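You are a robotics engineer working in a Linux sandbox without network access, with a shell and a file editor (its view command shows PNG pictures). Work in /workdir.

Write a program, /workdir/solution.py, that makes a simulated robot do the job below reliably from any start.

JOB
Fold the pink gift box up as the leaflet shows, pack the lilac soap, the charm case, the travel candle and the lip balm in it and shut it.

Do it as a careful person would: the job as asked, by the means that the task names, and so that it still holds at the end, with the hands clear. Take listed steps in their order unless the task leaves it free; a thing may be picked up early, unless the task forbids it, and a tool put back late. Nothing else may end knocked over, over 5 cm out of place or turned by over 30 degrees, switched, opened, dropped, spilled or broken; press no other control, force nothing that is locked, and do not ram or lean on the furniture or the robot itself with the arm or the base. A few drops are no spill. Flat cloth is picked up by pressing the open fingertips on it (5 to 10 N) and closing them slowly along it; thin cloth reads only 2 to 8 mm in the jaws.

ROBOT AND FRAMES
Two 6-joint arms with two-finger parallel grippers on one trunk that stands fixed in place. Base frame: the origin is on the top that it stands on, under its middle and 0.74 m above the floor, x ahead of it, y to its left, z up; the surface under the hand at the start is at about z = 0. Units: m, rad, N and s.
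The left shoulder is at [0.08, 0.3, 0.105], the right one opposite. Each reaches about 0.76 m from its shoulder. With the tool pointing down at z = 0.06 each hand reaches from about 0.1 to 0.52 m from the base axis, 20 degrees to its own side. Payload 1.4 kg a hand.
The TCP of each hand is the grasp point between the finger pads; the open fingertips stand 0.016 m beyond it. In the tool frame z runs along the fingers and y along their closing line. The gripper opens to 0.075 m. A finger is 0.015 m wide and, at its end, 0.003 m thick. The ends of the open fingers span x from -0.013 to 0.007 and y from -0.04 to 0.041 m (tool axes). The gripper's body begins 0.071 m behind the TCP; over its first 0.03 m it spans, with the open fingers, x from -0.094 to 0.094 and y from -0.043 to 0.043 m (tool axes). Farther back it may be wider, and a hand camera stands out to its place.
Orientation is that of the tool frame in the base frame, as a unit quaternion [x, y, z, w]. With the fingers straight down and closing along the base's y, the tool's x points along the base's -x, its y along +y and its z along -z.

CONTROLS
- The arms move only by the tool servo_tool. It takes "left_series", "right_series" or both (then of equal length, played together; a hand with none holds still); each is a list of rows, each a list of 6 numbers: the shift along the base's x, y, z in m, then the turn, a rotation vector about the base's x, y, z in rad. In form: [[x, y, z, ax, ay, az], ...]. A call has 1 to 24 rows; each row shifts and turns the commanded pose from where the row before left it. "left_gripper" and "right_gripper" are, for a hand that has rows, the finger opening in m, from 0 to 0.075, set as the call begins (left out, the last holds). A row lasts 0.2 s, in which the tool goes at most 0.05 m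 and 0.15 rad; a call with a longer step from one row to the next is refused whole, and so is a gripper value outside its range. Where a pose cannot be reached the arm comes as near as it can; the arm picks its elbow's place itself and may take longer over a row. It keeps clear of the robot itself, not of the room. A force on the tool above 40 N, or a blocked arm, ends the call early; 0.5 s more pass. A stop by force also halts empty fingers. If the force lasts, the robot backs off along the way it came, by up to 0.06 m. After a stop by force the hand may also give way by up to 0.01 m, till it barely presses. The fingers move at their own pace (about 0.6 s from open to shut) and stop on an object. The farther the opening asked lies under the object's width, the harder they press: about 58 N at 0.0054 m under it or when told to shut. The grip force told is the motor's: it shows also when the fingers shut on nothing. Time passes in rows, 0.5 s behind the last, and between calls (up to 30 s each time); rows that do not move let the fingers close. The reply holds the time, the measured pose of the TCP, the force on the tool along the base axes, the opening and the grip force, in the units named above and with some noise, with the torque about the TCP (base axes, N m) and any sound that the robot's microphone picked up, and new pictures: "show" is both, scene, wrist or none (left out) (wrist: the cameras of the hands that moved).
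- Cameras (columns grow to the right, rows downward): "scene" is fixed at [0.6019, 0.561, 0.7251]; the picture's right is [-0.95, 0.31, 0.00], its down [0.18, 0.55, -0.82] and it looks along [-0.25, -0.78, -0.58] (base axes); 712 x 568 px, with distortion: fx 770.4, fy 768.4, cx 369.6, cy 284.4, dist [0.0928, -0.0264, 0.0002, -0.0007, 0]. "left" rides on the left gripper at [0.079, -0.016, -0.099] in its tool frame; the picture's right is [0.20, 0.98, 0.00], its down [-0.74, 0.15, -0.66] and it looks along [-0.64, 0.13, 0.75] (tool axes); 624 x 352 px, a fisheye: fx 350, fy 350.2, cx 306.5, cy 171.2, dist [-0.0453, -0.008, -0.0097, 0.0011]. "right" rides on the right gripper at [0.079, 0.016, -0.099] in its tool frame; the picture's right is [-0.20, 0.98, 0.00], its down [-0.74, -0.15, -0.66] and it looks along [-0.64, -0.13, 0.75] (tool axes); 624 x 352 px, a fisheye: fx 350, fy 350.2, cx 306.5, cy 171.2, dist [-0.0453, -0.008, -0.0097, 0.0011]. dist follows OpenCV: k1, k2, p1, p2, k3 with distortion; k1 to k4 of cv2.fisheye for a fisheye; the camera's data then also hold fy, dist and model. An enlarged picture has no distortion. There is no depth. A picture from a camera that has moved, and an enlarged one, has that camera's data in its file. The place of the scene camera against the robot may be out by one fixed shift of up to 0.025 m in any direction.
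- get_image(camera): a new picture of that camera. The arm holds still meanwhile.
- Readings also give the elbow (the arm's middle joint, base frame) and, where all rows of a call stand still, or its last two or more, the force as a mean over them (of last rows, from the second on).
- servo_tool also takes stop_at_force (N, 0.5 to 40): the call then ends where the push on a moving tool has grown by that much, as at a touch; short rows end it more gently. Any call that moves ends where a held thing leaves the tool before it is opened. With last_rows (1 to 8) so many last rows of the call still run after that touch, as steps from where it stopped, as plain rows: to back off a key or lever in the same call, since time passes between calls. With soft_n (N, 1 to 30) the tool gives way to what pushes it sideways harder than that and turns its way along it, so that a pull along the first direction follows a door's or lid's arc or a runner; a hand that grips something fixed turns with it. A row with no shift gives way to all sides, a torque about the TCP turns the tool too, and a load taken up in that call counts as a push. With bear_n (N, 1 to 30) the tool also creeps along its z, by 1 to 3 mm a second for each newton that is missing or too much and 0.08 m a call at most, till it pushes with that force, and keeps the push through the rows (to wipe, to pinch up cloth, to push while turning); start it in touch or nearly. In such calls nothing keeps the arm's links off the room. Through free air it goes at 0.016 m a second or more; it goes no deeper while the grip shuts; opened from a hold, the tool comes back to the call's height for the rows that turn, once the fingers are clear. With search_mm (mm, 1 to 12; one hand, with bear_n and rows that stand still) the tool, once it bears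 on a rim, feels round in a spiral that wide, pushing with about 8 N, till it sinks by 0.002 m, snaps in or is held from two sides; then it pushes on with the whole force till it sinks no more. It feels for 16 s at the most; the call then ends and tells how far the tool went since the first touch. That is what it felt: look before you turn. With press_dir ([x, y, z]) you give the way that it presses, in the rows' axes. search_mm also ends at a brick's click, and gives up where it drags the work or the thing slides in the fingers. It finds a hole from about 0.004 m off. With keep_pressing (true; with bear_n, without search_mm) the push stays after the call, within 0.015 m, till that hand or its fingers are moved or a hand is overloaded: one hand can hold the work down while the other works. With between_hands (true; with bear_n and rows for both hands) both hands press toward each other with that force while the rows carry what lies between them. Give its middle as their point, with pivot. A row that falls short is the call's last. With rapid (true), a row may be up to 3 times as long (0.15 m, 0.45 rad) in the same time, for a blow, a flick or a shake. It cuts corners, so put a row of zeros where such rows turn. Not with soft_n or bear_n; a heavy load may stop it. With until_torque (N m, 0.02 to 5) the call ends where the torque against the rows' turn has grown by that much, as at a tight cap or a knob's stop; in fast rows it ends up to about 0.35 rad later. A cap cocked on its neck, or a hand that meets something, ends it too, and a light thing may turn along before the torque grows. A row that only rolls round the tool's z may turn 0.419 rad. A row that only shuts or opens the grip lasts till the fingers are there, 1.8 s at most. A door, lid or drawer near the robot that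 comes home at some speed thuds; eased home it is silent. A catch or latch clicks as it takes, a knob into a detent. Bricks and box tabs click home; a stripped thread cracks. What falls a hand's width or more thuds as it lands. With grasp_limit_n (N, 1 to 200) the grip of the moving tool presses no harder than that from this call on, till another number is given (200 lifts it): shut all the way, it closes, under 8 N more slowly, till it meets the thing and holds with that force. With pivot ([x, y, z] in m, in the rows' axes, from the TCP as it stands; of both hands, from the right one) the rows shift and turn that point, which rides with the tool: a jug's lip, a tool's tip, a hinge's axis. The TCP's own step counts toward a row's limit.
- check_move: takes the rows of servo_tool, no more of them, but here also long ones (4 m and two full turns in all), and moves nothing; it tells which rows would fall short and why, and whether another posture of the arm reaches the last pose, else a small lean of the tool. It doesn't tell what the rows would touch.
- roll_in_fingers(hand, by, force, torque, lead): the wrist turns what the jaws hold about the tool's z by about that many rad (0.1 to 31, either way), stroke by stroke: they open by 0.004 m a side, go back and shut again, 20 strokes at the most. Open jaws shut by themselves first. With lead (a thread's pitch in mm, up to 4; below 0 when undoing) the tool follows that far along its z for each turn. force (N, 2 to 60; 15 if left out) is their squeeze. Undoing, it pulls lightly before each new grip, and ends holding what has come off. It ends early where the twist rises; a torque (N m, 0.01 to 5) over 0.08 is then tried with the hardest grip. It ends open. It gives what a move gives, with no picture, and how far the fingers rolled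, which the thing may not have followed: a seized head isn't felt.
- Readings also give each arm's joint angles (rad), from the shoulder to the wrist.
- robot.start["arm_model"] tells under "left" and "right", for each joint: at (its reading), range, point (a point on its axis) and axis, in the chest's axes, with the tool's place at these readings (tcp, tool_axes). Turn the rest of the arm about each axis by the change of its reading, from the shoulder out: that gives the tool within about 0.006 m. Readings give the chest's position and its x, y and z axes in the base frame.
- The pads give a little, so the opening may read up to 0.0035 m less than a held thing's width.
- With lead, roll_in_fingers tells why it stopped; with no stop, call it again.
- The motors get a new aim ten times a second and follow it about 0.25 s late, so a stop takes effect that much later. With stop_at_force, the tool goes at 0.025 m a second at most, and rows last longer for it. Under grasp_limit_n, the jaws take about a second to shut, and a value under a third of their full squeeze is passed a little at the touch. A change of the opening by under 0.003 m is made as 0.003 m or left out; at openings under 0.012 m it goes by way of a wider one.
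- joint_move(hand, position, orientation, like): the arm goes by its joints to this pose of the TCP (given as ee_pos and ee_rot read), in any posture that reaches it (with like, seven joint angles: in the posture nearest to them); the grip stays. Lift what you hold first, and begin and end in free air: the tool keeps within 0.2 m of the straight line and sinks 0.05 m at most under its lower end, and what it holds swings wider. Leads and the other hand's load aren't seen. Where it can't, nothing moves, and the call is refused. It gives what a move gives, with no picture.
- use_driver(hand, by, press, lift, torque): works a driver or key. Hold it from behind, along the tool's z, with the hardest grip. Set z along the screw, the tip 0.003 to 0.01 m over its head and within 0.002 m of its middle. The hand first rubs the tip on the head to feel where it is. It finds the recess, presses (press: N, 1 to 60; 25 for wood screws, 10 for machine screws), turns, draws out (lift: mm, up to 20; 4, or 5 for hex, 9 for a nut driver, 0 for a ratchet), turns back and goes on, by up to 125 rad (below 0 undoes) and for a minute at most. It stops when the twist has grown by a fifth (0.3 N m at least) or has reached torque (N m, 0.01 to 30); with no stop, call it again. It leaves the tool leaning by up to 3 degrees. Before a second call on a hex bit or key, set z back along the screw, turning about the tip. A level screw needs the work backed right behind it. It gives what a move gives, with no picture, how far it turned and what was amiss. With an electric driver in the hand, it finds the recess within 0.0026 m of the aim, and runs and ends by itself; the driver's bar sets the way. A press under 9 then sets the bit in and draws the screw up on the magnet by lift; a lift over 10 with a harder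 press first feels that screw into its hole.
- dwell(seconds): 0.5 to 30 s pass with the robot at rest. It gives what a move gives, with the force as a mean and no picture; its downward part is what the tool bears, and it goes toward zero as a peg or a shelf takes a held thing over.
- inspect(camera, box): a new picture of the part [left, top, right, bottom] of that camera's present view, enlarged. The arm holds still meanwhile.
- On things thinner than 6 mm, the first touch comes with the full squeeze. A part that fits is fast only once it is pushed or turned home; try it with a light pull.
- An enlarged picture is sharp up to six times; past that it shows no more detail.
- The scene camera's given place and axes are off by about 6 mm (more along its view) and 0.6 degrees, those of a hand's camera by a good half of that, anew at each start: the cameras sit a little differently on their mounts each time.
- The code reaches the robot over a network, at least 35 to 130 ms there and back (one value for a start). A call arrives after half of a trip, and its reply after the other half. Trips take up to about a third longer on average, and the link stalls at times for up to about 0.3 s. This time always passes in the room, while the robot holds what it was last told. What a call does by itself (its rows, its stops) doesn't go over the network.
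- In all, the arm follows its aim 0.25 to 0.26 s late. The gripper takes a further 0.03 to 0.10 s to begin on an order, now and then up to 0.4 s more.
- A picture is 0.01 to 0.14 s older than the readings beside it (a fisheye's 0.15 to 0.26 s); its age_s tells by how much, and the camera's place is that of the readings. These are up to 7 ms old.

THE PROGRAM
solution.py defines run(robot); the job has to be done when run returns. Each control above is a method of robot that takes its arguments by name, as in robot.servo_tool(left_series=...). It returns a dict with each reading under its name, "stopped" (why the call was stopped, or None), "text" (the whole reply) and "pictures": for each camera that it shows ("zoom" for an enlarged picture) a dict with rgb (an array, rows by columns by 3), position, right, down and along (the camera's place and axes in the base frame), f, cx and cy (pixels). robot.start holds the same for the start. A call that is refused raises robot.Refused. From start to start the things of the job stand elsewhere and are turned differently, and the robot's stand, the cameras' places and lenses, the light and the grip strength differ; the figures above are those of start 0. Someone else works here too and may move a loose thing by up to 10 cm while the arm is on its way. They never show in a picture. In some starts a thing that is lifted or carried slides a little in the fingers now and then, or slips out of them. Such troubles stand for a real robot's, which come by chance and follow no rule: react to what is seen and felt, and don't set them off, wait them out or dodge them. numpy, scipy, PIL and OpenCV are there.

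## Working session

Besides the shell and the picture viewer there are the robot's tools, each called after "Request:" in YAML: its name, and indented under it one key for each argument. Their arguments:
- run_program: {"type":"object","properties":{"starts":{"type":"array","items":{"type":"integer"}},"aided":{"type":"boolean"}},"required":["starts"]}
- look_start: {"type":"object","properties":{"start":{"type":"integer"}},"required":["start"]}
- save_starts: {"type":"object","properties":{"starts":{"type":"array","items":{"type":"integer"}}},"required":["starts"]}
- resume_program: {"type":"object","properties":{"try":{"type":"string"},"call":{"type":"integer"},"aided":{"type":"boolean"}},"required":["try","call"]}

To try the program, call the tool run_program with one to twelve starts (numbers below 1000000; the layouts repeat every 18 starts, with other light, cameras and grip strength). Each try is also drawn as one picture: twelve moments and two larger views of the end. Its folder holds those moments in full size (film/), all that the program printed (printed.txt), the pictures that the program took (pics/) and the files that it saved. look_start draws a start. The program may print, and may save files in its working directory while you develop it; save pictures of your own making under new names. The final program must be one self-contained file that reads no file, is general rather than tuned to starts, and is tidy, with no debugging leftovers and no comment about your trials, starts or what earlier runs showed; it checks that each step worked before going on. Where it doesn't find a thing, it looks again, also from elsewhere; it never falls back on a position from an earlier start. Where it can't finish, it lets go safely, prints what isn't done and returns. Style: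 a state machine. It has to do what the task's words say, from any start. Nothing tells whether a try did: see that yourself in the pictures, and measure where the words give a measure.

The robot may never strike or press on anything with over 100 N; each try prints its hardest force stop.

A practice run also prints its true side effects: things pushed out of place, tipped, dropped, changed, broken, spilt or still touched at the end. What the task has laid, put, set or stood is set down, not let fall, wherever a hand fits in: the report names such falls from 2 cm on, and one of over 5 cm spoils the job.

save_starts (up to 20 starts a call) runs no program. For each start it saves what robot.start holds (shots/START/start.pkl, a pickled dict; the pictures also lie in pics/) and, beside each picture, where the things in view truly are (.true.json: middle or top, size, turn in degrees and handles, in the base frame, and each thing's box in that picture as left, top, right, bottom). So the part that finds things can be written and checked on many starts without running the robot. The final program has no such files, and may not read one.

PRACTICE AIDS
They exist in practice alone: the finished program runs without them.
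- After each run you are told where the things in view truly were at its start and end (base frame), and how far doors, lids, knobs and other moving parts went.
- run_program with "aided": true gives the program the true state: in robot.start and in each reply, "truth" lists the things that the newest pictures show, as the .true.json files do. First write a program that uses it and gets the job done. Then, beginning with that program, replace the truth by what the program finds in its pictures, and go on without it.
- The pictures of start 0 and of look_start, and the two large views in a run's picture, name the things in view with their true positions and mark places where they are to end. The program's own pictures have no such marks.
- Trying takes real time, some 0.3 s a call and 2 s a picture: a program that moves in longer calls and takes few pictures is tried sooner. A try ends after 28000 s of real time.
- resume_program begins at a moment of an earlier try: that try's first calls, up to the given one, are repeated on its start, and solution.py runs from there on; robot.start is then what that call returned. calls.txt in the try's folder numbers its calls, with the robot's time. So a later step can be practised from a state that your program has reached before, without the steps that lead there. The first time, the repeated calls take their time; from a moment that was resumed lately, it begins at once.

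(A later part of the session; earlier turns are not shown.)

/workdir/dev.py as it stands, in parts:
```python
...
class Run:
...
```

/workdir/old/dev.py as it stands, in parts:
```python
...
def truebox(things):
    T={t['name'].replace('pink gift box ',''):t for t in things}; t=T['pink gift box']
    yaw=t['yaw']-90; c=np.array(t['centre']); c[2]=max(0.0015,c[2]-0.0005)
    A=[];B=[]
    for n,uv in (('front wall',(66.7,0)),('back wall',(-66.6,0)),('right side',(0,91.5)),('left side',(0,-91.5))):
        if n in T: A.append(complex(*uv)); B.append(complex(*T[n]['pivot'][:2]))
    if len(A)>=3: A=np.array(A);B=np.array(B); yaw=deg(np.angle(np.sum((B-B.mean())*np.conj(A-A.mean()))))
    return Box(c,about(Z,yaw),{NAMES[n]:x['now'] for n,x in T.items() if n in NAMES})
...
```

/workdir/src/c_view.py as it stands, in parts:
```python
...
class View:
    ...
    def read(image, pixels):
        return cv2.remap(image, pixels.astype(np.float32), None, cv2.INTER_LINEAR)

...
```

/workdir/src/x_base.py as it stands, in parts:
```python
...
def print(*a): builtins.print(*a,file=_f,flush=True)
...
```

Request:
run_program:
  starts: [0,5,6,7,10,12,14,15,16,17]
  aided: true

```text
start 0: the program ran to its end; ended at 1129 s after 684 calls; force stops 0; side effects: none; picture: runs/069_start0/film.png
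truly, at the start (base frame, m): pink gift box middle [0.261, -0.298, 0.002], turned 85.0 degrees; lilac soap middle [0.399, -0.546, 0.013], turned 122.0 degrees; pink gift box inside top [0.26, -0.298, 0.003], turned 85.0 degrees; charm case middle [0.178, -0.55, 0.015], turned 152.0 degrees; travel candle middle [0.12, -0.053, 0.014], turned -34.0 degrees; lip balm middle [0.407, -0.005, 0.012], turned -84.0 degrees; pink gift box inner wall middle [0.399, -0.309, 0.002], turned to 0.0 degrees (shut 90.0, open 0.0); pink gift box wall top middle [0.374, -0.307, 0.002], turned to -0.0 degrees (shut 90.0, open 0.0); pink gift box front wall middle [0.349, -0.305, 0.002], turned to -0.0 degrees (shut 90.0, open 0.0); pink gift box right front ear middle [0.361, -0.193, 0.002], turned to -0.0 degrees (shut 90.0, open 0.0); pink gift box left front ear middle [0.342, -0.418, 0.002], turned to -0.0 degrees (shut 90.0, open 0.0); pink gift box right side middle [0.271, -0.185, 0.002], turned to 0.0 degrees (shut 90.0, open 0.0); pink gift box left side middle [0.252, -0.411, 0.002], turned to 0.0 degrees (shut 90.0, open 0.0); pink gift box back wall middle [0.173, -0.291, 0.002], turned to -0.0 degrees (shut 90.0, open 0.0); pink gift box right back ear middle [0.183, -0.178, 0.002], turned to 0.0 degrees (shut 90.0, open 0.0); pink gift box left back ear middle [0.165, -0.403, 0.002], turned to 0.0 degrees (shut 90.0, open 0.0)
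truly, at the end (base frame, m): pink gift box middle [0.27, 0.11, 0.002], turned -173.0 degrees; lilac soap middle [0.219, 0.1, 0.016], turned -172.0 degrees; pink gift box inside top [0.271, 0.109, 0.003], turned -173.0 degrees; charm case middle [0.323, 0.127, 0.018], turned -82.0 degrees; travel candle middle [0.281, 0.071, 0.017], turned -118.0 degrees; lip balm middle [0.27, 0.125, 0.015], turned -76.0 degrees; pink gift box lid flap middle [0.28, 0.029, 0.163], turned to 69.8 degrees (shut 90.0, open 0.0); pink gift box lid middle [0.282, 0.015, 0.095], turned to 40.7 degrees (shut 90.0, open 0.0); pink gift box left lid wing middle [0.367, 0.041, 0.098], turned to 86.5 degrees (shut 90.0, open 0.0); pink gift box right lid wing middle [0.192, 0.02, 0.098], turned to 86.4 degrees (shut 90.0, open 0.0); pink gift box left back ear middle [0.345, 0.054, 0.024], turned to 86.3 degrees (shut 90.0, open 0.0); pink gift box wall top middle [0.263, 0.173, 0.046], turned to 74.7 degrees (shut 90.0, open 0.0); pink gift box back wall middle [0.28, 0.03, 0.018], turned to 48.2 degrees (shut 90.0, open 0.0); pink gift box left side middle [0.362, 0.121, 0.023], turned to 88.6 degrees (shut 90.0, open 0.0); pink gift box right back ear middle [0.211, 0.038, 0.024], turned to 85.7 degrees (shut 90.0, open 0.0); pink gift box inner wall middle [0.264, 0.17, 0.025], turned to 104.0 degrees (shut 90.0, open 0.0)
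truly, parts that move: pink gift box inner wall turns from 90 (shut) to 0 (open) degrees: 0 at the start, 0 to 113.9 on the way, 104 at the end; pink gift box wall top turns from 90 (shut) to 0 (open) degrees: -0 at the start, -0 to 85.6 on the way, 74.7 at the end; pink gift box front wall turns from 90 (shut) to 0 (open) degrees: -0 at the start, -0.2 to 90.7 on the way, 89.6 at the end; pink gift box right front ear turns from 90 (shut) to 0 (open) degrees: -0 at the start, -1.3 to 134.1 on the way, 89.5 at the end; pink gift box left front ear turns from 90 (shut) to 0 (open) degrees: -0 at the start, -1.3 to 160.9 on the way, 89.5 at the end; pink gift box right side turns from 90 (shut) to 0 (open) degrees: 0 at the start, 0 to 136.4 on the way, 88.4 at the end; pink gift box left side turns from 90 (shut) to 0 (open) degrees: 0 at the start, 0 to 136.3 on the way, 88.6 at the end; pink gift box back wall turns from 90 (shut) to 0 (open) degrees: -0 at the start, -1.4 to 90.6 on the way, 48.2 at the end

start 5: the program ran to its end; ended at 118 s after 75 calls; force stops 0; side effects: none; picture: runs/069_start5/film.png
truly, at the start (base frame, m): pink gift box middle [0.322, 0.24, 0.002], turned 116.0 degrees; lilac soap middle [0.224, 0.012, 0.013], turned 120.0 degrees; pink gift box inside top [0.32, 0.239, 0.003], turned 116.0 degrees; charm case middle [0.014, 0.126, 0.015], turned 166.0 degrees; travel candle middle [0.253, 0.443, 0.014], turned 104.0 degrees; lip balm middle [0.296, 0.539, 0.012], turned -97.0 degrees; pink gift box right front ear middle [0.354, 0.381, 0.002], turned to -0.0 degrees (shut 90.0, open 0.0); pink gift box right side middle [0.273, 0.342, 0.002], turned to 0.0 degrees (shut 90.0, open 0.0); pink gift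 box right back ear middle [0.194, 0.303, 0.002], turned to 0.0 degrees (shut 90.0, open 0.0); pink gift box right lid wing middle [0.121, 0.256, 0.002], turned to 0.0 degrees (shut 90.0, open 0.0); pink gift box front wall middle [0.401, 0.278, 0.002], turned to -0.0 degrees (shut 90.0, open 0.0); pink gift box wall top middle [0.424, 0.289, 0.002], turned to -0.0 degrees (shut 90.0, open 0.0); pink gift box inner wall middle [0.446, 0.3, 0.002], turned to 0.0 degrees (shut 90.0, open 0.0); pink gift box left back ear middle [0.292, 0.1, 0.002], turned to 0.0 degrees (shut 90.0, open 0.0); pink gift box left lid wing middle [0.21, 0.071, 0.002], turned to 0.0 degrees (shut 90.0, open 0.0); pink gift box back wall middle [0.243, 0.201, 0.002], turned to -0.0 degrees (shut 90.0, open 0.0)
truly, at the end (base frame, m): pink gift box middle [0.3, 0.575, 0.002], turned 141.0 degrees; lilac soap middle [0.208, 0.566, 0.016], turned -47.0 degrees; pink gift box inside top [0.299, 0.574, 0.003], turned 141.0 degrees; charm case middle [0.014, 0.126, 0.015], turned 166.0 degrees; travel candle middle [0.124, 0.604, 0.014], turned -123.0 degrees; lip balm middle [0.189, 0.682, 0.012], turned 25.0 degrees; pink gift box left lid wing middle [0.272, 0.375, 0.002], turned to -0.0 degrees (shut 90.0, open 0.0); pink gift box lid flap middle [0.144, 0.38, 0.002], turned to 0.0 degrees (shut 90.0, open 0.0); pink gift box left back ear middle [0.334, 0.437, 0.002], turned to 0.0 degrees (shut 90.0, open 0.0); pink gift box lid middle [0.193, 0.442, 0.002], turned to 0.1 degrees (shut 90.0, open 0.0)
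truly, parts that move: pink gift box right front ear turns from 90 (shut) to 0 (open) degrees: -0 at the start, -0 to -0 on the way, 0 at the end; pink gift box right side turns from 90 (shut) to 0 (open) degrees: 0 at the start, -0.1 to 0.2 on the way, 0.2 at the end; pink gift box right back ear turns from 90 (shut) to 0 (open) degrees: 0 at the start, 0 to 0.1 on the way, 0.1 at the end; pink gift box right lid wing turns from 90 (shut) to 0 (open) degrees: 0 at the start, 0 to 0.1 on the way, 0.1 at the end; pink gift box front wall turns from 90 (shut) to 0 (open) degrees: -0 at the start, -0 to -0 on the way, -0 at the end; pink gift box wall top turns from 90 (shut) to 0 (open) degrees: -0 at the start, -0 to -0 on the way, -0 at the end; pink gift box inner wall turns from 90 (shut) to 0 (open) degrees: 0 at the start, 0 to 0 on the way, 0 at the end; pink gift box left back ear turns from 90 (shut) to 0 (open) degrees: 0 at the start, 0 to 0 on the way, 0 at the end

start 6: the program ran to its end; ended at 1532 s after 840 calls; force stops 0; side effects: none; picture: runs/069_start6/film.png
truly, at the start (base frame, m): pink gift box middle [0.252, -0.288, 0.002], turned 116.0 degrees; lilac soap middle [0.188, -0.497, 0.013], turned -49.0 degrees; pink gift box inside top [0.251, -0.289, 0.003], turned 116.0 degrees; charm case middle [0.279, -0.515, 0.015], turned 161.0 degrees; travel candle middle [0.1, -0.069, 0.014], turned -115.0 degrees; lip balm middle [0.236, -0.079, 0.012], turned -170.0 degrees; pink gift box left front ear middle [0.383, -0.351, 0.002], turned to -0.0 degrees (shut 90.0, open 0.0); pink gift box inner wall middle [0.376, -0.228, 0.002], turned to 0.0 degrees (shut 90.0, open 0.0); pink gift box wall top middle [0.354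, -0.239, 0.002], turned to -0.0 degrees (shut 90.0, open 0.0); pink gift box front wall middle [0.332, -0.25, 0.002], turned to -0.0 degrees (shut 90.0, open 0.0); pink gift box left side middle [0.301, -0.39, 0.002], turned to 0.0 degrees (shut 90.0, open 0.0); pink gift box right front ear middle [0.285, -0.147, 0.002], turned to -0.0 degrees (shut 90.0, open 0.0); pink gift box left back ear middle [0.222, -0.428, 0.002], turned to 0.0 degrees (shut 90.0, open 0.0); pink gift box right side middle [0.203, -0.186, 0.002], turned to 0.0 degrees (shut 90.0, open 0.0); pink gift box back wall middle [0.173, -0.327, 0.002], turned to -0.0 degrees (shut 90.0, open 0.0); pink gift box right back ear middle [0.124, -0.225, 0.002], turned to 0.0 degrees (shut 90.0, open 0.0)
truly, at the end (base frame, m): pink gift box middle [0.269, 0.116, 0.002], turned -174.0 degrees; lilac soap middle [0.218, 0.104, 0.016], turned -172.0 degrees; pink gift box inside top [0.269, 0.114, 0.003], turned -174.0 degrees; charm case middle [0.322, 0.13, 0.018], turned -85.0 degrees; travel candle middle [0.286, 0.076, 0.017], turned 104.0 degrees; lip balm middle [0.271, 0.113, 0.015], turned -160.0 degrees; pink gift box lid flap middle [0.277, 0.04, 0.163], turned to 70.0 degrees (shut 90.0, open 0.0); pink gift box lid middle [0.278, 0.023, 0.096], turned to 41.9 degrees (shut 90.0, open 0.0); pink gift box left lid wing middle [0.364, 0.047, 0.098], turned to 86.7 degrees (shut 90.0, open 0.0); pink gift box right lid wing middle [0.189, 0.03, 0.098], turned to 86.7 degrees (shut 90.0, open 0.0); pink gift box left back ear middle [0.343, 0.059, 0.023], turned to 87.6 degrees (shut 90.0, open 0.0); pink gift box wall top middle [0.263, 0.179, 0.045], turned to 82.6 degrees (shut 90.0, open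 0.0); pink gift box back wall middle [0.277, 0.036, 0.018], turned to 49.0 degrees (shut 90.0, open 0.0); pink gift box left side middle [0.361, 0.125, 0.023], turned to 88.8 degrees (shut 90.0, open 0.0); pink gift box right back ear middle [0.208, 0.045, 0.023], turned to 86.0 degrees (shut 90.0, open 0.0); pink gift box inner wall middle [0.263, 0.175, 0.024], turned to 96.3 degrees (shut 90.0, open 0.0)
truly, parts that move: pink gift box left front ear turns from 90 (shut) to 0 (open) degrees: -0 at the start, -1.4 to 164.4 on the way, 89.5 at the end; pink gift box inner wall turns from 90 (shut) to 0 (open) degrees: 0 at the start, 0 to 112.7 on the way, 96.3 at the end; pink gift box wall top turns from 90 (shut) to 0 (open) degrees: -0 at the start, -0 to 98.4 on the way, 82.6 at the end; pink gift box front wall turns from 90 (shut) to 0 (open) degrees: -0 at the start, -0.3 to 91.6 on the way, 89.4 at the end; pink gift box left side turns from 90 (shut) to 0 (open) degrees: 0 at the start, 0 to 135.9 on the way, 88.8 at the end; pink gift box right front ear turns from 90 (shut) to 0 (open) degrees: -0 at the start, -1.3 to 132.6 on the way, 89.5 at the end; pink gift box left back ear turns from 90 (shut) to 0 (open) degrees: 0 at the start, -1.4 to 165.5 on the way, 87.6 at the end; pink gift box right side turns from 90 (shut) to 0 (open) degrees: 0 at the start, 0 to 136.5 on the way, 88.8 at the end

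start 7: the program ran to its end; ended at 1346 s after 772 calls; force stops 0; side effects: none; picture: runs/069_start7/film.png
truly, at the start (base frame, m): pink gift box middle [0.265, -0.342, 0.002], turned 66.0 degrees; lilac soap middle [0.115, -0.592, 0.013], turned -172.0 degrees; pink gift box inside top [0.264, -0.341, 0.003], turned 66.0 degrees; charm case middle [0.318, -0.644, 0.015], turned 15.0 degrees; travel candle middle [0.2, -0.096, 0.014], turned 151.0 degrees; lip balm middle [0.32, -0.092, 0.012], turned 122.0 degrees; pink gift box right front ear middle [0.394, -0.275, 0.002], turned to -0.0 degrees (shut 90.0, open 0.0); pink gift box front wall middle [0.346, -0.378, 0.002], turned to -0.0 degrees (shut 90.0, open 0.0); pink gift box wall top middle [0.369, -0.388, 0.002], turned to -0.0 degrees (shut 90.0, open 0.0); pink gift box right side middle [0.311, -0.239, 0.002], turned to 0.0 degrees (shut 90.0, open 0.0); pink gift box inner wall middle [0.391, -0.398, 0.002], turned to 0.0 degrees (shut 90.0, open 0.0); pink gift box right back ear middle [0.231, -0.203, 0.002], turned to 0.0 degrees (shut 90.0, open 0.0); pink gift box left front ear middle [0.302, -0.482, 0.002], turned to -0.0 degrees (shut 90.0, open 0.0); pink gift box back wall middle [0.185, -0.306, 0.002], turned to -0.0 degrees (shut 90.0, open 0.0); pink gift box left side middle [0.22, -0.446, 0.002], turned to 0.0 degrees (shut 90.0, open 0.0); pink gift box right lid wing middle [0.148, -0.178, 0.002], turned to 0.0 degrees (shut 90.0, open 0.0)
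truly, at the end (base frame, m): pink gift box middle [0.268, 0.128, 0.002], turned -175.0 degrees; lilac soap middle [0.217, 0.115, 0.016], turned 6.0 degrees; pink gift box inside top [0.268, 0.127, 0.003], turned -175.0 degrees; charm case middle [0.321, 0.148, 0.018], turned 94.0 degrees; travel candle middle [0.279, 0.085, 0.017], turned -51.0 degrees; lip balm middle [0.266, 0.122, 0.015], turned 62.0 degrees; pink gift box wall top middle [0.263, 0.192, 0.045], turned to 87.8 degrees (shut 90.0, open 0.0); pink gift box inner wall middle [0.263, 0.188, 0.024], turned to 91.3 degrees (shut 90.0, open 0.0); pink gift box right side middle [0.177, 0.12, 0.023], turned to 89.0 degrees (shut 90.0, open 0.0); pink gift box left side middle [0.36, 0.136, 0.023], turned to 89.0 degrees (shut 90.0, open 0.0); pink gift box back wall middle [0.275, 0.047, 0.017], turned to 46.0 degrees (shut 90.0, open 0.0); pink gift box left back ear middle [0.341, 0.07, 0.023], turned to 87.5 degrees (shut 90.0, open 0.0); pink gift box right back ear middle [0.207, 0.058, 0.023], turned to 86.1 degrees (shut 90.0, open 0.0); pink gift box lid middle [0.277, 0.025, 0.094], turned to 37.5 degrees (shut 90.0, open 0.0); pink gift box right lid wing middle [0.188, 0.033, 0.098], turned to 87.3 degrees (shut 90.0, open 0.0); pink gift box left lid wing middle [0.363, 0.049, 0.098], turned to 87.5 degrees (shut 90.0, open 0.0)
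truly, parts that move: pink gift box right front ear turns from 90 (shut) to 0 (open) degrees: -0 at the start, -1.3 to 131.8 on the way, 89.5 at the end; pink gift box front wall turns from 90 (shut) to 0 (open) degrees: -0 at the start, -0.2 to 90.7 on the way, 89.5 at the end; pink gift box wall top turns from 90 (shut) to 0 (open) degrees: -0 at the start, -0 to 88.3 on the way, 87.8 at the end; pink gift box right side turns from 90 (shut) to 0 (open) degrees: 0 at the start, -0.1 to 136.5 on the way, 89 at the end; pink gift box inner wall turns from 90 (shut) to 0 (open) degrees: 0 at the start, 0 to 112.6 on the way, 91.3 at the end; pink gift box right back ear turns from 90 (shut) to 0 (open) degrees: 0 at the start, -1.3 to 166 on the way, 86.1 at the end; pink gift box left front ear turns from 90 (shut) to 0 (open) degrees: -0 at the start, -1.4 to 156.1 on the way, 89.6 at the end; pink gift box back wall turns from 90 (shut) to 0 (open) degrees: -0 at the start, -1.6 to 90.6 on the way, 46 at the end

start 10: the program ran to its end; ended at 886 s after 526 calls; force stops 0; side effects: none; picture: runs/069_start10/film.png
truly, at the start (base frame, m): pink gift box middle [0.21, -0.174, 0.002], turned 74.0 degrees; lilac soap middle [0.015, -0.502, 0.013], turned 179.0 degrees; pink gift box inside top [0.208, -0.174, 0.003], turned 74.0 degrees; charm case middle [0.175, -0.439, 0.015], turned 86.0 degrees; travel candle middle [0.161, 0.044, 0.014], turned 121.0 degrees; lip balm middle [0.087, 0.093, 0.012], turned 171.0 degrees; pink gift box inner wall middle [0.342, -0.213, 0.002], turned to 0.0 degrees (shut 90.0, open 0.0); pink gift box wall top middle [0.318, -0.206, 0.002], turned to -0.0 degrees (shut 90.0, open 0.0); pink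 gift box left front ear middle [0.264, -0.308, 0.002], turned to -0.0 degrees (shut 90.0, open 0.0); pink gift box front wall middle [0.294, -0.199, 0.002], turned to -0.0 degrees (shut 90.0, open 0.0); pink gift box right front ear middle [0.328, -0.092, 0.002], turned to -0.0 degrees (shut 90.0, open 0.0); pink gift box left side middle [0.178, -0.283, 0.002], turned to 0.0 degrees (shut 90.0, open 0.0); pink gift box right side middle [0.242, -0.066, 0.002], turned to 0.0 degrees (shut 90.0, open 0.0); pink gift box left back ear middle [0.094, -0.258, 0.002], turned to 0.0 degrees (shut 90.0, open 0.0); pink gift box back wall middle [0.125, -0.149, 0.002], turned to -0.0 degrees (shut 90.0, open 0.0); pink gift box right back ear middle [0.158, -0.041, 0.002], turned to 0.0 degrees (shut 90.0, open 0.0)
truly, at the end (base frame, m): pink gift box inside top [0.277, 0.082, 0.003], turned -175.0 degrees; pink gift box lid middle [0.277, 0.078, 0.041], turned to 94.9 degrees (shut 90.0, open 0.0); pink gift box wall top middle [0.271, 0.147, 0.045], turned to 88.2 degrees (shut 90.0, open 0.0); pink gift box left lid wing middle [0.364, 0.086, 0.025], turned to 88.4 degrees (shut 90.0, open 0.0); pink gift box left side middle [0.368, 0.091, 0.023], turned to 89.6 degrees (shut 90.0, open 0.0); pink gift box left back ear middle [0.348, 0.026, 0.023], turned to 89.4 degrees (shut 90.0, open 0.0); pink gift box back wall middle [0.282, 0.017, 0.023], turned to 88.1 degrees (shut 90.0, open 0.0); pink gift box inner wall middle [0.272, 0.144, 0.024], turned to 90.9 degrees (shut 90.0, open 0.0); pink gift box lid flap middle [0.272, 0.139, 0.021], turned to 84.7 degrees (shut 90.0, open 0.0); pink gift box front wall middle [0.271, 0.151, 0.023], turned to 89.3 degrees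 (shut 90.0, open 0.0); pink gift box right side middle [0.185, 0.077, 0.023], turned to 89.7 degrees (shut 90.0, open 0.0)
truly, parts that move: pink gift box inner wall turns from 90 (shut) to 0 (open) degrees: 0 at the start, 0 to 111 on the way, 90.9 at the end; pink gift box wall top turns from 90 (shut) to 0 (open) degrees: -0 at the start, -0 to 98.5 on the way, 88.2 at the end; pink gift box left front ear turns from 90 (shut) to 0 (open) degrees: -0 at the start, -1.4 to 159.8 on the way, 89.5 at the end; pink gift box front wall turns from 90 (shut) to 0 (open) degrees: -0 at the start, -0.3 to 91.7 on the way, 89.3 at the end; pink gift box right front ear turns from 90 (shut) to 0 (open) degrees: -0 at the start, -1.3 to 132.6 on the way, 89.5 at the end; pink gift box left side turns from 90 (shut) to 0 (open) degrees: 0 at the start, 0 to 136.1 on the way, 89.6 at the end; pink gift box right side turns from 90 (shut) to 0 (open) degrees: 0 at the start, 0 to 136.6 on the way, 89.7 at the end; pink gift box left back ear turns from 90 (shut) to 0 (open) degrees: 0 at the start, -1.4 to 164.3 on the way, 89.4 at the end

start 12: the program ran to its end; ended at 855 s after 517 calls; force stops 0; side effects: none; picture: runs/069_start12/film.png
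truly, at the start (base frame, m): pink gift box middle [0.247, 0.28, 0.002], turned 116.0 degrees; lilac soap middle [0.115, 0.023, 0.013], turned -32.0 degrees; pink gift box inside top [0.245, 0.279, 0.003], turned 116.0 degrees; charm case middle [0.334, 0.114, 0.015], turned 118.0 degrees; travel candle middle [0.37, 0.557, 0.014], turned -149.0 degrees; lip balm middle [0.104, 0.553, 0.012], turned -48.0 degrees; pink gift box inner wall middle [0.37, 0.341, 0.002], turned to 0.0 degrees (shut 90.0, open 0.0); pink gift box wall top middle [0.348, 0.33, 0.002], turned to -0.0 degrees (shut 90.0, open 0.0); pink gift box front wall middle [0.326, 0.319, 0.002], turned to -0.0 degrees (shut 90.0, open 0.0); pink gift box left front ear middle [0.378, 0.219, 0.002], turned to -0.0 degrees (shut 90.0, open 0.0); pink gift box left side middle [0.297, 0.179, 0.002], turned to 0.0 degrees (shut 90.0, open 0.0); pink gift box right front ear middle [0.278, 0.421, 0.002], turned to -0.0 degrees (shut 90.0, open 0.0); pink gift box right side middle [0.197, 0.381, 0.002], turned to 0.0 degrees (shut 90.0, open 0.0); pink gift box back wall middle [0.168, 0.241, 0.002], turned to -0.0 degrees (shut 90.0, open 0.0); pink gift box left back ear middle [0.219, 0.14, 0.002], turned to 0.0 degrees (shut 90.0, open 0.0); pink gift box right back ear middle [0.118, 0.342, 0.002], turned to 0.0 degrees (shut 90.0, open 0.0)
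truly, at the end (base frame, m): pink gift box middle [0.283, 0.094, 0.002], turned -175.0 degrees; pink gift box inside top [0.283, 0.092, 0.003], turned -175.0 degrees; pink gift box lid middle [0.284, 0.087, 0.043], turned to 94.6 degrees (shut 90.0, open 0.0); pink gift box wall top middle [0.278, 0.157, 0.045], turned to 81.6 degrees (shut 90.0, open 0.0); pink gift box left lid wing middle [0.371, 0.096, 0.026], turned to 88.5 degrees (shut 90.0, open 0.0); pink gift box back wall middle [0.289, 0.026, 0.023], turned to 87.2 degrees (shut 90.0, open 0.0); pink gift box left back ear middle [0.356, 0.036, 0.023], turned to 89.7 degrees (shut 90.0, open 0.0); pink gift box left side middle [0.374, 0.101, 0.023], turned to 89.4 degrees (shut 90.0, open 0.0); pink gift box lid flap middle [0.278, 0.149, 0.023], turned to 85.0 degrees (shut 90.0, open 0.0); pink gift box inner wall middle [0.278, 0.153, 0.024], turned to 97.3 degrees (shut 90.0, open 0.0); pink gift box front wall middle [0.277, 0.16, 0.023], turned to 89.4 degrees (shut 90.0, open 0.0); pink gift box left front ear middle [0.342, 0.162, 0.023], turned to 89.5 degrees (shut 90.0, open 0.0); pink gift box right back ear middle [0.221, 0.025, 0.023], turned to 89.7 degrees (shut 90.0, open 0.0); pink gift box right lid wing middle [0.196, 0.082, 0.026], turned to 88.6 degrees (shut 90.0, open 0.0); pink gift box right side middle [0.192, 0.086, 0.023], turned to 89.4 degrees (shut 90.0, open 0.0)
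truly, parts that move: pink gift box inner wall turns from 90 (shut) to 0 (open) degrees: 0 at the start, 0 to 112.3 on the way, 97.3 at the end; pink gift box wall top turns from 90 (shut) to 0 (open) degrees: -0 at the start, -0 to 84.8 on the way, 81.6 at the end; pink gift box front wall turns from 90 (shut) to 0 (open) degrees: -0 at the start, -0.3 to 90.7 on the way, 89.4 at the end; pink gift box left front ear turns from 90 (shut) to 0 (open) degrees: -0 at the start, -1.4 to 160.3 on the way, 89.5 at the end; pink gift box left side turns from 90 (shut) to 0 (open) degrees: 0 at the start, 0 to 136 on the way, 89.4 at the end; pink gift box right front ear turns from 90 (shut) to 0 (open) degrees: -0 at the start, -1.4 to 133.3 on the way, 89.5 at the end; pink gift box right side turns from 90 (shut) to 0 (open) degrees: 0 at the start, 0 to 136.3 on the way, 89.4 at the end; pink gift box back wall turns from 90 (shut) to 0 (open) degrees: -0 at the start, -1.2 to 90.6 on the way, 87.2 at the end

start 14: the program ran to its end; ended at 1693 s after 945 calls; force stops 0; side effects: none; picture: runs/069_start14/film.png
truly, at the start (base frame, m): pink gift box middle [0.262, -0.3, 0.002], turned 105.0 degrees; lilac soap middle [0.201, -0.644, 0.013], turned 139.0 degrees; pink gift box inside top [0.26, -0.3, 0.003], turned 105.0 degrees; charm case middle [0.029, -0.485, 0.015], turned -70.0 degrees; travel candle middle [0.14, -0.048, 0.014], turned 41.0 degrees; lip balm middle [0.35, -0.102, 0.012], turned 13.0 degrees; pink gift box inner wall middle [0.395, -0.264, 0.002], turned to 0.0 degrees (shut 90.0, open 0.0); pink gift box wall top middle [0.371, -0.271, 0.002], turned to -0.0 degrees (shut 90.0, open 0.0); pink gift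 box front wall middle [0.347, -0.277, 0.002], turned to -0.0 degrees (shut 90.0, open 0.0); pink gift box left front ear middle [0.378, -0.386, 0.002], turned to -0.0 degrees (shut 90.0, open 0.0); pink gift box right front ear middle [0.32, -0.167, 0.002], turned to -0.0 degrees (shut 90.0, open 0.0); pink gift box left side middle [0.291, -0.409, 0.002], turned to 0.0 degrees (shut 90.0, open 0.0); pink gift box right side middle [0.232, -0.191, 0.002], turned to 0.0 degrees (shut 90.0, open 0.0); pink gift box back wall middle [0.176, -0.323, 0.002], turned to -0.0 degrees (shut 90.0, open 0.0); pink gift box left back ear middle [0.206, -0.432, 0.002], turned to 0.0 degrees (shut 90.0, open 0.0); pink gift box right back ear middle [0.148, -0.214, 0.002], turned to 0.0 degrees (shut 90.0, open 0.0)
truly, at the end (base frame, m): pink gift box middle [0.273, 0.112, 0.002], turned -177.0 degrees; lilac soap middle [0.22, 0.095, 0.016], turned 4.0 degrees; pink gift box inside top [0.273, 0.11, 0.003], turned -177.0 degrees; charm case middle [0.327, 0.126, 0.018], turned -85.0 degrees; travel candle middle [0.28, 0.07, 0.017], turned -102.0 degrees; lip balm middle [0.271, 0.126, 0.015], turned -12.0 degrees; pink gift box lid flap middle [0.276, 0.037, 0.163], turned to 68.7 degrees (shut 90.0, open 0.0); pink gift box left lid wing middle [0.364, 0.039, 0.098], turned to 88.5 degrees (shut 90.0, open 0.0); pink gift box lid middle [0.277, 0.019, 0.096], turned to 42.1 degrees (shut 90.0, open 0.0); pink gift box right lid wing middle [0.189, 0.031, 0.098], turned to 88.4 degrees (shut 90.0, open 0.0); pink gift box wall top middle [0.269, 0.175, 0.045], turned to 84.2 degrees (shut 90.0, open 0.0); pink gift box left back ear middle [0.343, 0.051, 0.023], turned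 to 87.2 degrees (shut 90.0, open 0.0); pink gift box left side middle [0.364, 0.116, 0.023], turned to 88.9 degrees (shut 90.0, open 0.0); pink gift box back wall middle [0.276, 0.031, 0.018], turned to 49.5 degrees (shut 90.0, open 0.0); pink gift box inner wall middle [0.27, 0.171, 0.024], turned to 94.8 degrees (shut 90.0, open 0.0); pink gift box right back ear middle [0.208, 0.044, 0.023], turned to 85.7 degrees (shut 90.0, open 0.0)
truly, parts that move: pink gift box inner wall turns from 90 (shut) to 0 (open) degrees: 0 at the start, 0 to 111.6 on the way, 94.8 at the end; pink gift box wall top turns from 90 (shut) to 0 (open) degrees: -0 at the start, -0 to 98.5 on the way, 84.2 at the end; pink gift box front wall turns from 90 (shut) to 0 (open) degrees: -0 at the start, -0.1 to 91.6 on the way, 89.3 at the end; pink gift box left front ear turns from 90 (shut) to 0 (open) degrees: -0 at the start, -1.2 to 152.4 on the way, 89.5 at the end; pink gift box right front ear turns from 90 (shut) to 0 (open) degrees: -0 at the start, -1.3 to 130.8 on the way, 89.5 at the end; pink gift box left side turns from 90 (shut) to 0 (open) degrees: 0 at the start, 0 to 135.4 on the way, 88.9 at the end; pink gift box right side turns from 90 (shut) to 0 (open) degrees: 0 at the start, 0 to 136.7 on the way, 88.9 at the end; pink gift box back wall turns from 90 (shut) to 0 (open) degrees: -0 at the start, -1.1 to 90.6 on the way, 49.5 at the end
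Not done: the box is not shut. Stopped at 'raise lid' (an arm fell short of its path). Gifts not packed: none.

start 15: the program ran to its end; ended at 938 s after 558 calls; force stops 0; side effects: none; picture: runs/069_start15/film.png
truly, at the start (base frame, m): pink gift box middle [0.198, 0.074, 0.002], turned 91.0 degrees; lilac soap middle [0.235, -0.197, 0.013], turned -100.0 degrees; pink gift box inside top [0.197, 0.074, 0.003], turned 91.0 degrees; charm case middle [0.198, -0.108, 0.015], turned -169.0 degrees; travel candle middle [0.369, 0.265, 0.014], turned 104.0 degrees; lip balm middle [0.21, 0.448, 0.012], turned -155.0 degrees; pink gift box right front ear middle [0.286, 0.189, 0.002], turned to -0.0 degrees (shut 90.0, open 0.0); pink gift box inner wall middle [0.336, 0.078, 0.002], turned to 0.0 degrees (shut 90.0, open 0.0); pink gift box right side middle [0.196, 0.187, 0.002], turned to 0.0 degrees (shut 90.0, open 0.0); pink gift box wall top middle [0.311, 0.077, 0.002], turned to -0.0 degrees (shut 90.0, open 0.0); pink gift box front wall middle [0.287, 0.076, 0.002], turned to -0.0 degrees (shut 90.0, open 0.0); pink gift box left front ear middle [0.291, -0.036, 0.002], turned to -0.0 degrees (shut 90.0, open 0.0); pink gift box right back ear middle [0.108, 0.185, 0.002], turned to 0.0 degrees (shut 90.0, open 0.0); pink gift box left side middle [0.201, -0.039, 0.002], turned to 0.0 degrees (shut 90.0, open 0.0); pink gift box back wall middle [0.11, 0.072, 0.002], turned to -0.0 degrees (shut 90.0, open 0.0); pink gift box left back ear middle [0.113, -0.041, 0.002], turned to 0.0 degrees (shut 90.0, open 0.0)
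truly, at the end (base frame, m): pink gift box middle [0.281, 0.087, 0.002], turned -176.0 degrees; pink gift box inside top [0.281, 0.086, 0.003], turned -176.0 degrees; pink gift box lid middle [0.282, 0.08, 0.042], turned to 94.6 degrees (shut 90.0, open 0.0); pink gift box wall top middle [0.277, 0.151, 0.045], turned to 79.6 degrees (shut 90.0, open 0.0); pink gift box left lid wing middle [0.369, 0.088, 0.026], turned to 88.5 degrees (shut 90.0, open 0.0); pink gift box back wall middle [0.286, 0.02, 0.023], turned to 87.2 degrees (shut 90.0, open 0.0); pink gift box lid flap middle [0.278, 0.142, 0.023], turned to 85.0 degrees (shut 90.0, open 0.0); pink gift box inner wall middle [0.277, 0.147, 0.025], turned to 99.3 degrees (shut 90.0, open 0.0); pink gift box left back ear middle [0.353, 0.029, 0.023], turned to 89.5 degrees (shut 90.0, open 0.0); pink gift box left side middle [0.373, 0.093, 0.023], turned to 89.4 degrees (shut 90.0, open 0.0); pink gift box front wall middle [0.277, 0.154, 0.023], turned to 89.4 degrees (shut 90.0, open 0.0); pink gift box left front ear middle [0.341, 0.155, 0.023], turned to 89.5 degrees (shut 90.0, open 0.0); pink gift box right lid wing middle [0.195, 0.077, 0.026], turned to 88.9 degrees (shut 90.0, open 0.0); pink gift box right back ear middle [0.218, 0.02, 0.023], turned to 89.7 degrees (shut 90.0, open 0.0); pink gift box right side middle [0.19, 0.081, 0.023], turned to 89.4 degrees (shut 90.0, open 0.0)
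truly, parts that move: pink gift box right front ear turns from 90 (shut) to 0 (open) degrees: -0 at the start, -1.3 to 133.2 on the way, 89.5 at the end; pink gift box inner wall turns from 90 (shut) to 0 (open) degrees: 0 at the start, 0 to 112 on the way, 99.3 at the end; pink gift box right side turns from 90 (shut) to 0 (open) degrees: 0 at the start, 0 to 136.3 on the way, 89.4 at the end; pink gift box wall top turns from 90 (shut) to 0 (open) degrees: -0 at the start, -0 to 83.4 on the way, 79.6 at the end; pink gift box front wall turns from 90 (shut) to 0 (open) degrees: -0 at the start, -0.2 to 90.7 on the way, 89.4 at the end; pink gift box left front ear turns from 90 (shut) to 0 (open) degrees: -0 at the start, -1.3 to 158.1 on the way, 89.5 at the end; pink gift box right back ear turns from 90 (shut) to 0 (open) degrees: 0 at the start, -1.3 to 165.2 on the way, 89.7 at the end; pink gift box left side turns from 90 (shut) to 0 (open) degrees: 0 at the start, 0 to 136.4 on the way, 89.4 at the end

start 16: the program ran to its end; ended at 1213 s after 716 calls; force stops 0; side effects: none; picture: runs/069_start16/film.png
truly, at the start (base frame, m): pink gift box middle [0.178, 0.081, 0.002], turned -94.0 degrees; lilac soap middle [0.14, -0.135, 0.013], turned -19.0 degrees; pink gift box inside top [0.18, 0.081, 0.003], turned -94.0 degrees; charm case middle [0.292, -0.111, 0.015], turned 151.0 degrees; travel candle middle [0.274, 0.423, 0.014], turned 93.0 degrees; lip balm middle [0.162, 0.417, 0.012], turned 13.0 degrees; pink gift box right lid wing middle [0.344, -0.035, 0.002], turned to 0.0 degrees (shut 90.0, open 0.0); pink gift box right back ear middle [0.257, -0.039, 0.002], turned to 0.0 degrees (shut 90.0, open 0.0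); pink gift box right side middle [0.17, -0.032, 0.002], turned to 0.0 degrees (shut 90.0, open 0.0); pink gift box lid flap middle [0.427, 0.062, 0.002], turned to -0.0 degrees (shut 90.0, open 0.0); pink gift box lid middle [0.349, 0.068, 0.002], turned to -0.0 degrees (shut 90.0, open 0.0); pink gift box back wall middle [0.266, 0.074, 0.002], turned to -0.0 degrees (shut 90.0, open 0.0); pink gift box right front ear middle [0.08, -0.025, 0.002], turned to -0.0 degrees (shut 90.0, open 0.0)
truly, at the end (base frame, m): pink gift box middle [0.266, 0.119, 0.002], turned -175.0 degrees; lilac soap middle [0.215, 0.106, 0.016], turned 4.0 degrees; pink gift box inside top [0.266, 0.117, 0.003], turned -175.0 degrees; charm case middle [0.32, 0.14, 0.018], turned -176.0 degrees; travel candle middle [0.276, 0.085, 0.017], turned 67.0 degrees; lip balm middle [0.266, 0.142, 0.015], turned -72.0 degrees; pink gift box lid flap middle [0.274, 0.034, 0.165], turned to 62.2 degrees (shut 90.0, open 0.0); pink gift box left lid wing middle [0.361, 0.045, 0.098], turned to 86.4 degrees (shut 90.0, open 0.0); pink gift box lid middle [0.275, 0.021, 0.095], turned to 40.1 degrees (shut 90.0, open 0.0); pink gift box right lid wing middle [0.186, 0.029, 0.098], turned to 86.4 degrees (shut 90.0, open 0.0); pink gift box left back ear middle [0.339, 0.06, 0.023], turned to 86.6 degrees (shut 90.0, open 0.0); pink gift box wall top middle [0.261, 0.182, 0.045], turned to 80.8 degrees (shut 90.0, open 0.0); pink gift box left side middle [0.358, 0.127, 0.023], turned to 88.8 degrees (shut 90.0, open 0.0); pink gift box back wall middle [0.273, 0.038, 0.018], turned to 47.8 degrees (shut 90.0, open 0.0); pink gift box inner wall middle [0.261, 0.178, 0.025], turned to 98.1 degrees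 (shut 90.0, open 0.0); pink gift box right back ear middle [0.205, 0.048, 0.023], turned to 85.8 degrees (shut 90.0, open 0.0)
truly, parts that move: pink gift box right lid wing turns from 90 (shut) to 0 (open) degrees: 0 at the start, 0 to 172 on the way, 86.4 at the end; pink gift box right back ear turns from 90 (shut) to 0 (open) degrees: 0 at the start, -1.4 to 165 on the way, 85.8 at the end; pink gift box right side turns from 90 (shut) to 0 (open) degrees: 0 at the start, 0 to 136.5 on the way, 88.8 at the end; pink gift box lid flap turns from 90 (shut) to 0 (open) degrees: -0 at the start, -0 to 111.6 on the way, 62.2 at the end; pink gift box lid turns from 90 (shut) to 0 (open) degrees: -0 at the start, -0.6 to 79 on the way, 40.1 at the end; pink gift box back wall turns from 90 (shut) to 0 (open) degrees: -0 at the start, -1 to 90.6 on the way, 47.8 at the end; pink gift box right front ear turns from 90 (shut) to 0 (open) degrees: -0 at the start, -1.3 to 133.4 on the way, 89.5 at the end; pink gift box left back ear turns from 90 (shut) to 0 (open) degrees: 0 at the start, -1.3 to 164.4 on the way, 86.6 at the end

start 17: the program ran to its end; ended at 1253 s after 708 calls; force stops 0; side effects: none; picture: runs/069_start17/film.png
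truly, at the start (base frame, m): pink gift box middle [0.227, -0.205, 0.002], turned 65.0 degrees; lilac soap middle [0.377, -0.372, 0.013], turned 162.0 degrees; pink gift box inside top [0.225, -0.204, 0.003], turned 65.0 degrees; charm case middle [0.239, -0.512, 0.015], turned 81.0 degrees; travel candle middle [0.271, 0.016, 0.014], turned -14.0 degrees; lip balm middle [0.378, -0.047, 0.012], turned 121.0 degrees; pink gift box inner wall middle [0.351, -0.264, 0.002], turned to 0.0 degrees (shut 90.0, open 0.0); pink gift box wall top middle [0.329, -0.254, 0.002], turned to -0.0 degrees (shut 90.0, open 0.0); pink gift box front wall middle [0.306, -0.243, 0.002], turned to -0.0 degrees (shut 90.0, open 0.0); pink gift box left front ear middle [0.259, -0.346, 0.002], turned to -0.0 degrees (shut 90.0, open 0.0); pink gift box right front ear middle [0.357, -0.142, 0.002], turned to -0.0 degrees (shut 90.0, open 0.0); pink gift box left side middle [0.178, -0.307, 0.002], turned to 0.0 degrees (shut 90.0, open 0.0); pink gift box right side middle [0.275, -0.103, 0.002], turned to 0.0 degrees (shut 90.0, open 0.0); pink gift box back wall middle [0.147, -0.167, 0.002], turned to -0.0 degrees (shut 90.0, open 0.0); pink gift box left back ear middle [0.099, -0.269, 0.002], turned to 0.0 degrees (shut 90.0, open 0.0); pink gift box right back ear middle [0.196, -0.065, 0.002], turned to 0.0 degrees (shut 90.0, open 0.0)
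truly, at the end (base frame, m): pink gift box middle [0.296, 0.081, 0.002], turned 172.0 degrees; lilac soap middle [0.243, 0.081, 0.016], turned 172.0 degrees; pink gift box inside top [0.296, 0.079, 0.003], turned 172.0 degrees; charm case middle [0.351, 0.08, 0.018], turned 84.0 degrees; travel candle middle [0.298, 0.038, 0.017], turned 39.0 degrees; lip balm middle [0.289, 0.077, 0.015], turned 82.0 degrees; pink gift box lid flap middle [0.27, -0.108, 0.114], turned to 67.7 degrees (shut 90.0, open 0.0); pink gift box wall top middle [0.304, 0.144, 0.045], turned to 79.7 degrees (shut 90.0, open 0.0); pink gift box left lid wing middle [0.363, -0.073, 0.068], turned to 88.2 degrees (shut 90.0, open 0.0); pink gift box inner wall middle [0.304, 0.14, 0.025], turned to 99.2 degrees (shut 90.0, open 0.0); pink gift box front wall middle [0.305, 0.147, 0.023], turned to 89.4 degrees (shut 90.0, open 0.0); pink gift box left side middle [0.387, 0.068, 0.023], turned to 88.7 degrees (shut 90.0, open 0.0); pink gift box left back ear middle [0.354, 0.007, 0.023], turned to 86.3 degrees (shut 90.0, open 0.0); pink gift box left front ear middle [0.369, 0.135, 0.024], turned to 89.5 degrees (shut 90.0, open 0.0); pink gift box lid middle [0.275, -0.071, 0.055], turned to 30.1 degrees (shut 90.0, open 0.0); pink gift box right back ear middle [0.22, 0.025, 0.023], turned to 85.7 degrees (shut 90.0, open 0.0)
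truly, parts that move: pink gift box inner wall turns from 90 (shut) to 0 (open) degrees: 0 at the start, 0 to 113.1 on the way, 99.2 at the end; pink gift box wall top turns from 90 (shut) to 0 (open) degrees: -0 at the start, -0 to 84.4 on the way, 79.7 at the end; pink gift box front wall turns from 90 (shut) to 0 (open) degrees: -0 at the start, -0.3 to 90.7 on the way, 89.4 at the end; pink gift box left front ear turns from 90 (shut) to 0 (open) degrees: -0 at the start, -1.7 to 165.2 on the way, 89.5 at the end; pink gift box right front ear turns from 90 (shut) to 0 (open) degrees: -0 at the start, -1.4 to 131.1 on the way, 89.5 at the end; pink gift box left side turns from 90 (shut) to 0 (open) degrees: 0 at the start, 0 to 136.3 on the way, 88.7 at the end; pink gift box right side turns from 90 (shut) to 0 (open) degrees: 0 at the start, 0 to 136.1 on the way, 88.6 at the end; pink gift box back wall turns from 90 (shut) to 0 (open) degrees: -0 at the start, -1 to 90.6 on the way, 14 at the end
```

```bash
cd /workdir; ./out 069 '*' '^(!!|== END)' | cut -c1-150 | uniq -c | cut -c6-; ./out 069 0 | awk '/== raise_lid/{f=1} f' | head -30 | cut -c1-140
```

```text
 1 #### 069_start0
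 1 !! TROUBLE the lilac soap is not held square ['pack', 'carry', 'carry', 'pick', 'pick', 'check_load']
 1 !! TROUBLE an arm fell short of its path ['raise_lid', 'play']
 1 == END done 683 t1127 (270,110,2) h97 ba=48 li=41 tu=70 be+86 w+86 be-86 w-86
 1 #### 069_start10
 1 == END done 524 t884 (277,84,2) h95 ba=88 li=95 tu=85 be+91 w+88 be-89 w-88
 1 #### 069_start12
 1 !! TROUBLE the lilac soap is not where it was seen ['clear_table', 'park', 'carry', 'carry', 'hover']
 1 == END done 516 t854 (283,94,2) h95 ba=87 li=95 tu=85 be+90 w+89 be-90 w-88
 1 #### 069_start14
 2 !! TROUBLE an arm fell short of its path ['pack', 'carry', 'carry', 'pick', 'pick', 'lower', 'play']
 1 == END raise_lid 944 t1693 (272,112,2) h93 ba=50 li=42 tu=69 be+86 w+88 be-87 w-88
 1 #### 069_start15
 1 !! TROUBLE the travel candle is not where it was seen ['clear_table', 'park', 'carry', 'carry', 'hover']
 1 == END done 557 t936 (281,87,2) h94 ba=87 li=95 tu=85 be+90 w+89 be-90 w-88
 1 #### 069_start16
 1 !! TROUBLE the travel candle is not where it was seen ['pack', 'carry', 'carry', 'hover']
 1 !! TROUBLE an arm fell short of its path ['raise_lid', 'take', 'make_way', 'pose_arms', 'play']
 1 !! TROUBLE the left hand does not hold the base panel ['raise_lid', 'take', 'clamp', 'check_grips']
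 1 !! TROUBLE an arm fell short of its path ['recover', 'recover', 'look', 'pose_arms', 'play']
 1 !! TROUBLE the left hand cannot reach its goal ['raise_lid', 'take', 'travel', 'solve']
 1 == END recover 715 t1212 (266,119,2) h95 ba=48 li=40 tu=62 be+86 w+86 be-87 w-86
 1 #### 069_start17
 1 !! TROUBLE the left hand does not hold the base panel ['raise_lid', 'take', 'clamp', 'check_grips']
 1 !! TROUBLE the box is not to be seen ['tuck_in', 'look', 'glance']
 1 !! TROUBLE the left hand does not hold the base panel ['raise_lid', 'take', 'clamp', 'check_grips']
 2 !! TROUBLE the left hand cannot reach its goal ['raise_lid', 'take', 'travel', 'solve']
 1 == END recover 707 t1252 (296,81,2) h82 ba=14 li=30 tu=68 be+86 w+88 be-86 w-88
 1 #### 069_start5
 1 !! TROUBLE the fingers do not get down beside the charm case ['clear_table', 'park', 'carry', 'carry', 'pick', 'pick']
 4 !! TROUBLE the box is not to be seen ['recover', 'recover', 'look', 'glance']
 1 == END recover 74 t112 (300,575,2) h51 
 1 #### 069_start6
 1 !! TROUBLE the left hand does not hold the base panel ['raise_lid', 'take', 'clamp', 'check_grips']
 1 == END done 839 t1517 (269,116,2) h96 ba=49 li=42 tu=70 be+86 w+87 be-88 w-87
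 1 #### 069_start7
 1 !! TROUBLE an arm fell short of its path ['raise_lid', 'play']
 4 !! TROUBLE the left hand does not hold the base panel ['raise_lid', 'take', 'clamp', 'check_grips']
 1 == END recover 771 t1346 (268,128,2) h95 ba=46 li=38 tu=66 be+86 w+87 be-88 w-88
== raise_lid 489 t800 (259,83,2) h95 ba=18 tu=43 be+85 w+86 be-86 w-85
  . look 497 r q0.57 +6 -1 +0.3
  . look 508 l q0.84 +8 -2 -0.0
== tuck_in 508 t834 (270,86,2) h94 ba=91 li=54 tu=43 be+90 w+86 be-88 w-86
  . look 524 lr q0.51 +10 -1 +0.5 ba -38/49 li 114/41 tu 88/60 w- 69/87
== check_lid 524 t856 (269,101,2) h94 ba=49 li=41 tu=60 be+86 w+87 be-86 w-87
== raise_lid 524 t856 (269,101,2) h94 ba=49 li=41 tu=60 be+86 w+87 be-86 w-87
  . look 532 r q0.22 +4 +23 +7.0 ba -38/48 li 125/40 tu 88/60 w- 69/87
  . look 543 l q0.84 +7 -1 -0.3 tu 87/60 w- 76/87
== tuck_in 543 t893 (269,95,2) h94 ba=84 li=73 tu=60 be+89 w+87 be-86 w-87
  . look 559 lr q0.44 +15 +0 +0.3 ba -2/49 li 91/42 tu 81/64 w- 69/87
== check_lid 559 t916 (269,109,2) h94 ba=49 li=42 tu=64 be+86 w+87 be-86 w-87
== raise_lid 559 t916 (269,109,2) h94 ba=49 li=42 tu=64 be+86 w+87 be-86 w-87
  . look 568 r q0.28 -4 +15 +10.3 ba -2/48 li 93/41 tu 81/64 w- 75/87
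  >> 569 oached as far as the arm can: row 14 (row 14: joint 4 at its end (1 is at the shoulder); short by 0.004 m and 0.052 rad)
== recover 569 t938 (267,94,2) h94 ba=48 li=41 tu=64 be+86 w+87 be-86 w-87
!! TROUBLE an arm fell short of its path ['raise_lid', 'play']
   569  (267,94,2) h94 ba=48 li=41 tu=64 be+86 w+87 be-86 w-87 | w 8.7 0.0 F [-1, 2, 2] [-2, 1, 0]
  . look 577 lr q0.73 +8 -1 +0.1
== check_lid 577 t947 (268,94,2) h94 ba=48 li=41 tu=64 be+86 w+87 be-86 w-87
== raise_lid 577 t947 (268,94,2) h94 ba=48 li=41 tu=64 be+86 w+87 be-86 w-87
  . look 586 r q0.72 +6 -3 +0.5
  . look 597 l q0.91 +7 -2 -0.3 to 86/77
== tuck_in 597 t986 (270,82,2) h95 ba=82 li=66 tu=64 be+89 w+87 be-86 w-87
  . look 612 lr q0.66 +8 +1 -0.7 to 86/77
== check_lid 612 t1006 (269,99,2) h95 ba=49 li=42 tu=68 be+86 w+87 be-86 w-87
== raise_lid 612 t1006 (269,99,2) h95 ba=49 li=42 tu=68 be+86 w+87 be-86 w-87
  . look 620 r q0.71 +6 -2 +0.4 to 86/77 in 94/104
  . look 631 l q0.90 +7 -2 -0.3 to 86/76 in 94/103 be+ 81/91
== tuck_in 631 t1044 (273,85,2) h95 ba=82 li=65 tu=68 be+91 w+86 be-86 w-86
```

```bash
cd /workdir && python3 - <<'E'
exec(open('/workdir/dev.py').read())
for r in ('068_start1','068_start11','069_start10','069_start12','069_start15','069_start0','069_start6','069_start7','069_start14','069_start16','069_start17'):
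    R=Run(r); b=None; s=''; seen=False; wm=0
    for n,name,k,x in R.L['log']:
        if x.get('truth'): b=truebox(x['truth'],b)
        w=[f for f,_ in x['where']]; a=b.angles
        if 'crease_wings' in w: wm=max(wm,a['wing+']); wr=(a['wing+'],a['wing-'])
        if 'tuck_in' in w and name=='servo_tool' and 'look' not in w and 'release' not in w:
            if not seen: s+='@%d w%.0f/%.0f(max %.0f, rest %.0f/%.0f) s%.1f/%.1f:'%(n,a['wing+'],a['wing-'],wm,*wr,a['side+'],a['side-'])
            seen=True; s+=' %.0f/%.0f/%.0f'%(a['back'],a['lid'],a['tuck'])
        elif seen: break
    print(r[2]+'_'+r[9:],s)
E
```

```text
8_1 @475 w90/90(max 172, rest 90/90) s88.6/89.3: 87/63/57 86/64/55 84/72/72 84/70/103 84/74/108 86/82/110 86/83/91 88/95/84 87/95/84
8_11 @483 w89/89(max 172, rest 89/89) s88.5/89.3: 87/60/61 87/60/60 84/70/70 83/68/100 84/72/108 85/80/107 86/81/91 88/94/85 87/95/84
9_10 @509 w89/90(max 172, rest 89/90) s89.1/89.6: 88/61/57 87/62/57 84/72/72 84/70/106 84/74/112 86/82/112 86/83/91 88/95/85 88/95/85
9_12 @501 w89/89(max 172, rest 90/89) s88.7/88.7: 89/59/56 89/60/53 85/68/69 85/66/104 85/72/109 86/80/111 86/81/91 88/94/86 87/94/85
9_15 @542 w90/90(max 172, rest 90/90) s88.6/89.0: 87/63/58 87/63/58 84/72/72 84/70/103 84/73/110 86/80/110 85/80/91 88/94/86 87/94/85
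9_0 @509 w86/86(max 172, rest 86/85) s88.6/89.1: 89/58/57 89/59/56 85/68/73 85/66/108 85/70/114 85/79/115 86/80/91 63/41/91 63/41/60
9_6 @494 w87/87(max 172, rest 87/86) s88.8/89.4: 87/61/56 87/62/56 87/69/74 87/66/109 87/71/114 88/79/114 65/41/114 65/41/114 65/41/61
9_7 @514 w89/89(max 172, rest 89/89) s88.8/88.8: 90/54/61 90/55/60 83/68/71 83/65/99 83/70/103 85/77/106 64/40/106 63/40/106 63/40/106
9_14 @539 w90/90(max 172, rest 90/90) s88.9/89.1: 89/61/58 89/61/56 89/64/74 89/62/106 89/66/111 90/74/111 66/38/111 63/38/111 63/38/111
9_16 @571 w86/86(max 172, rest 87/86) s88.9/89.1: 86/62/71 86/63/70 85/64/84 86/60/108 86/65/111 86/73/110 63/37/110 63/37/110 63/37/110
9_17 @505 w90/90(max 172, rest 90/90) s88.6/88.9: 87/62/56 87/63/54 84/71/72 84/70/107 84/73/114 85/75/111 63/40/111 62/40/111 62/40/111
```

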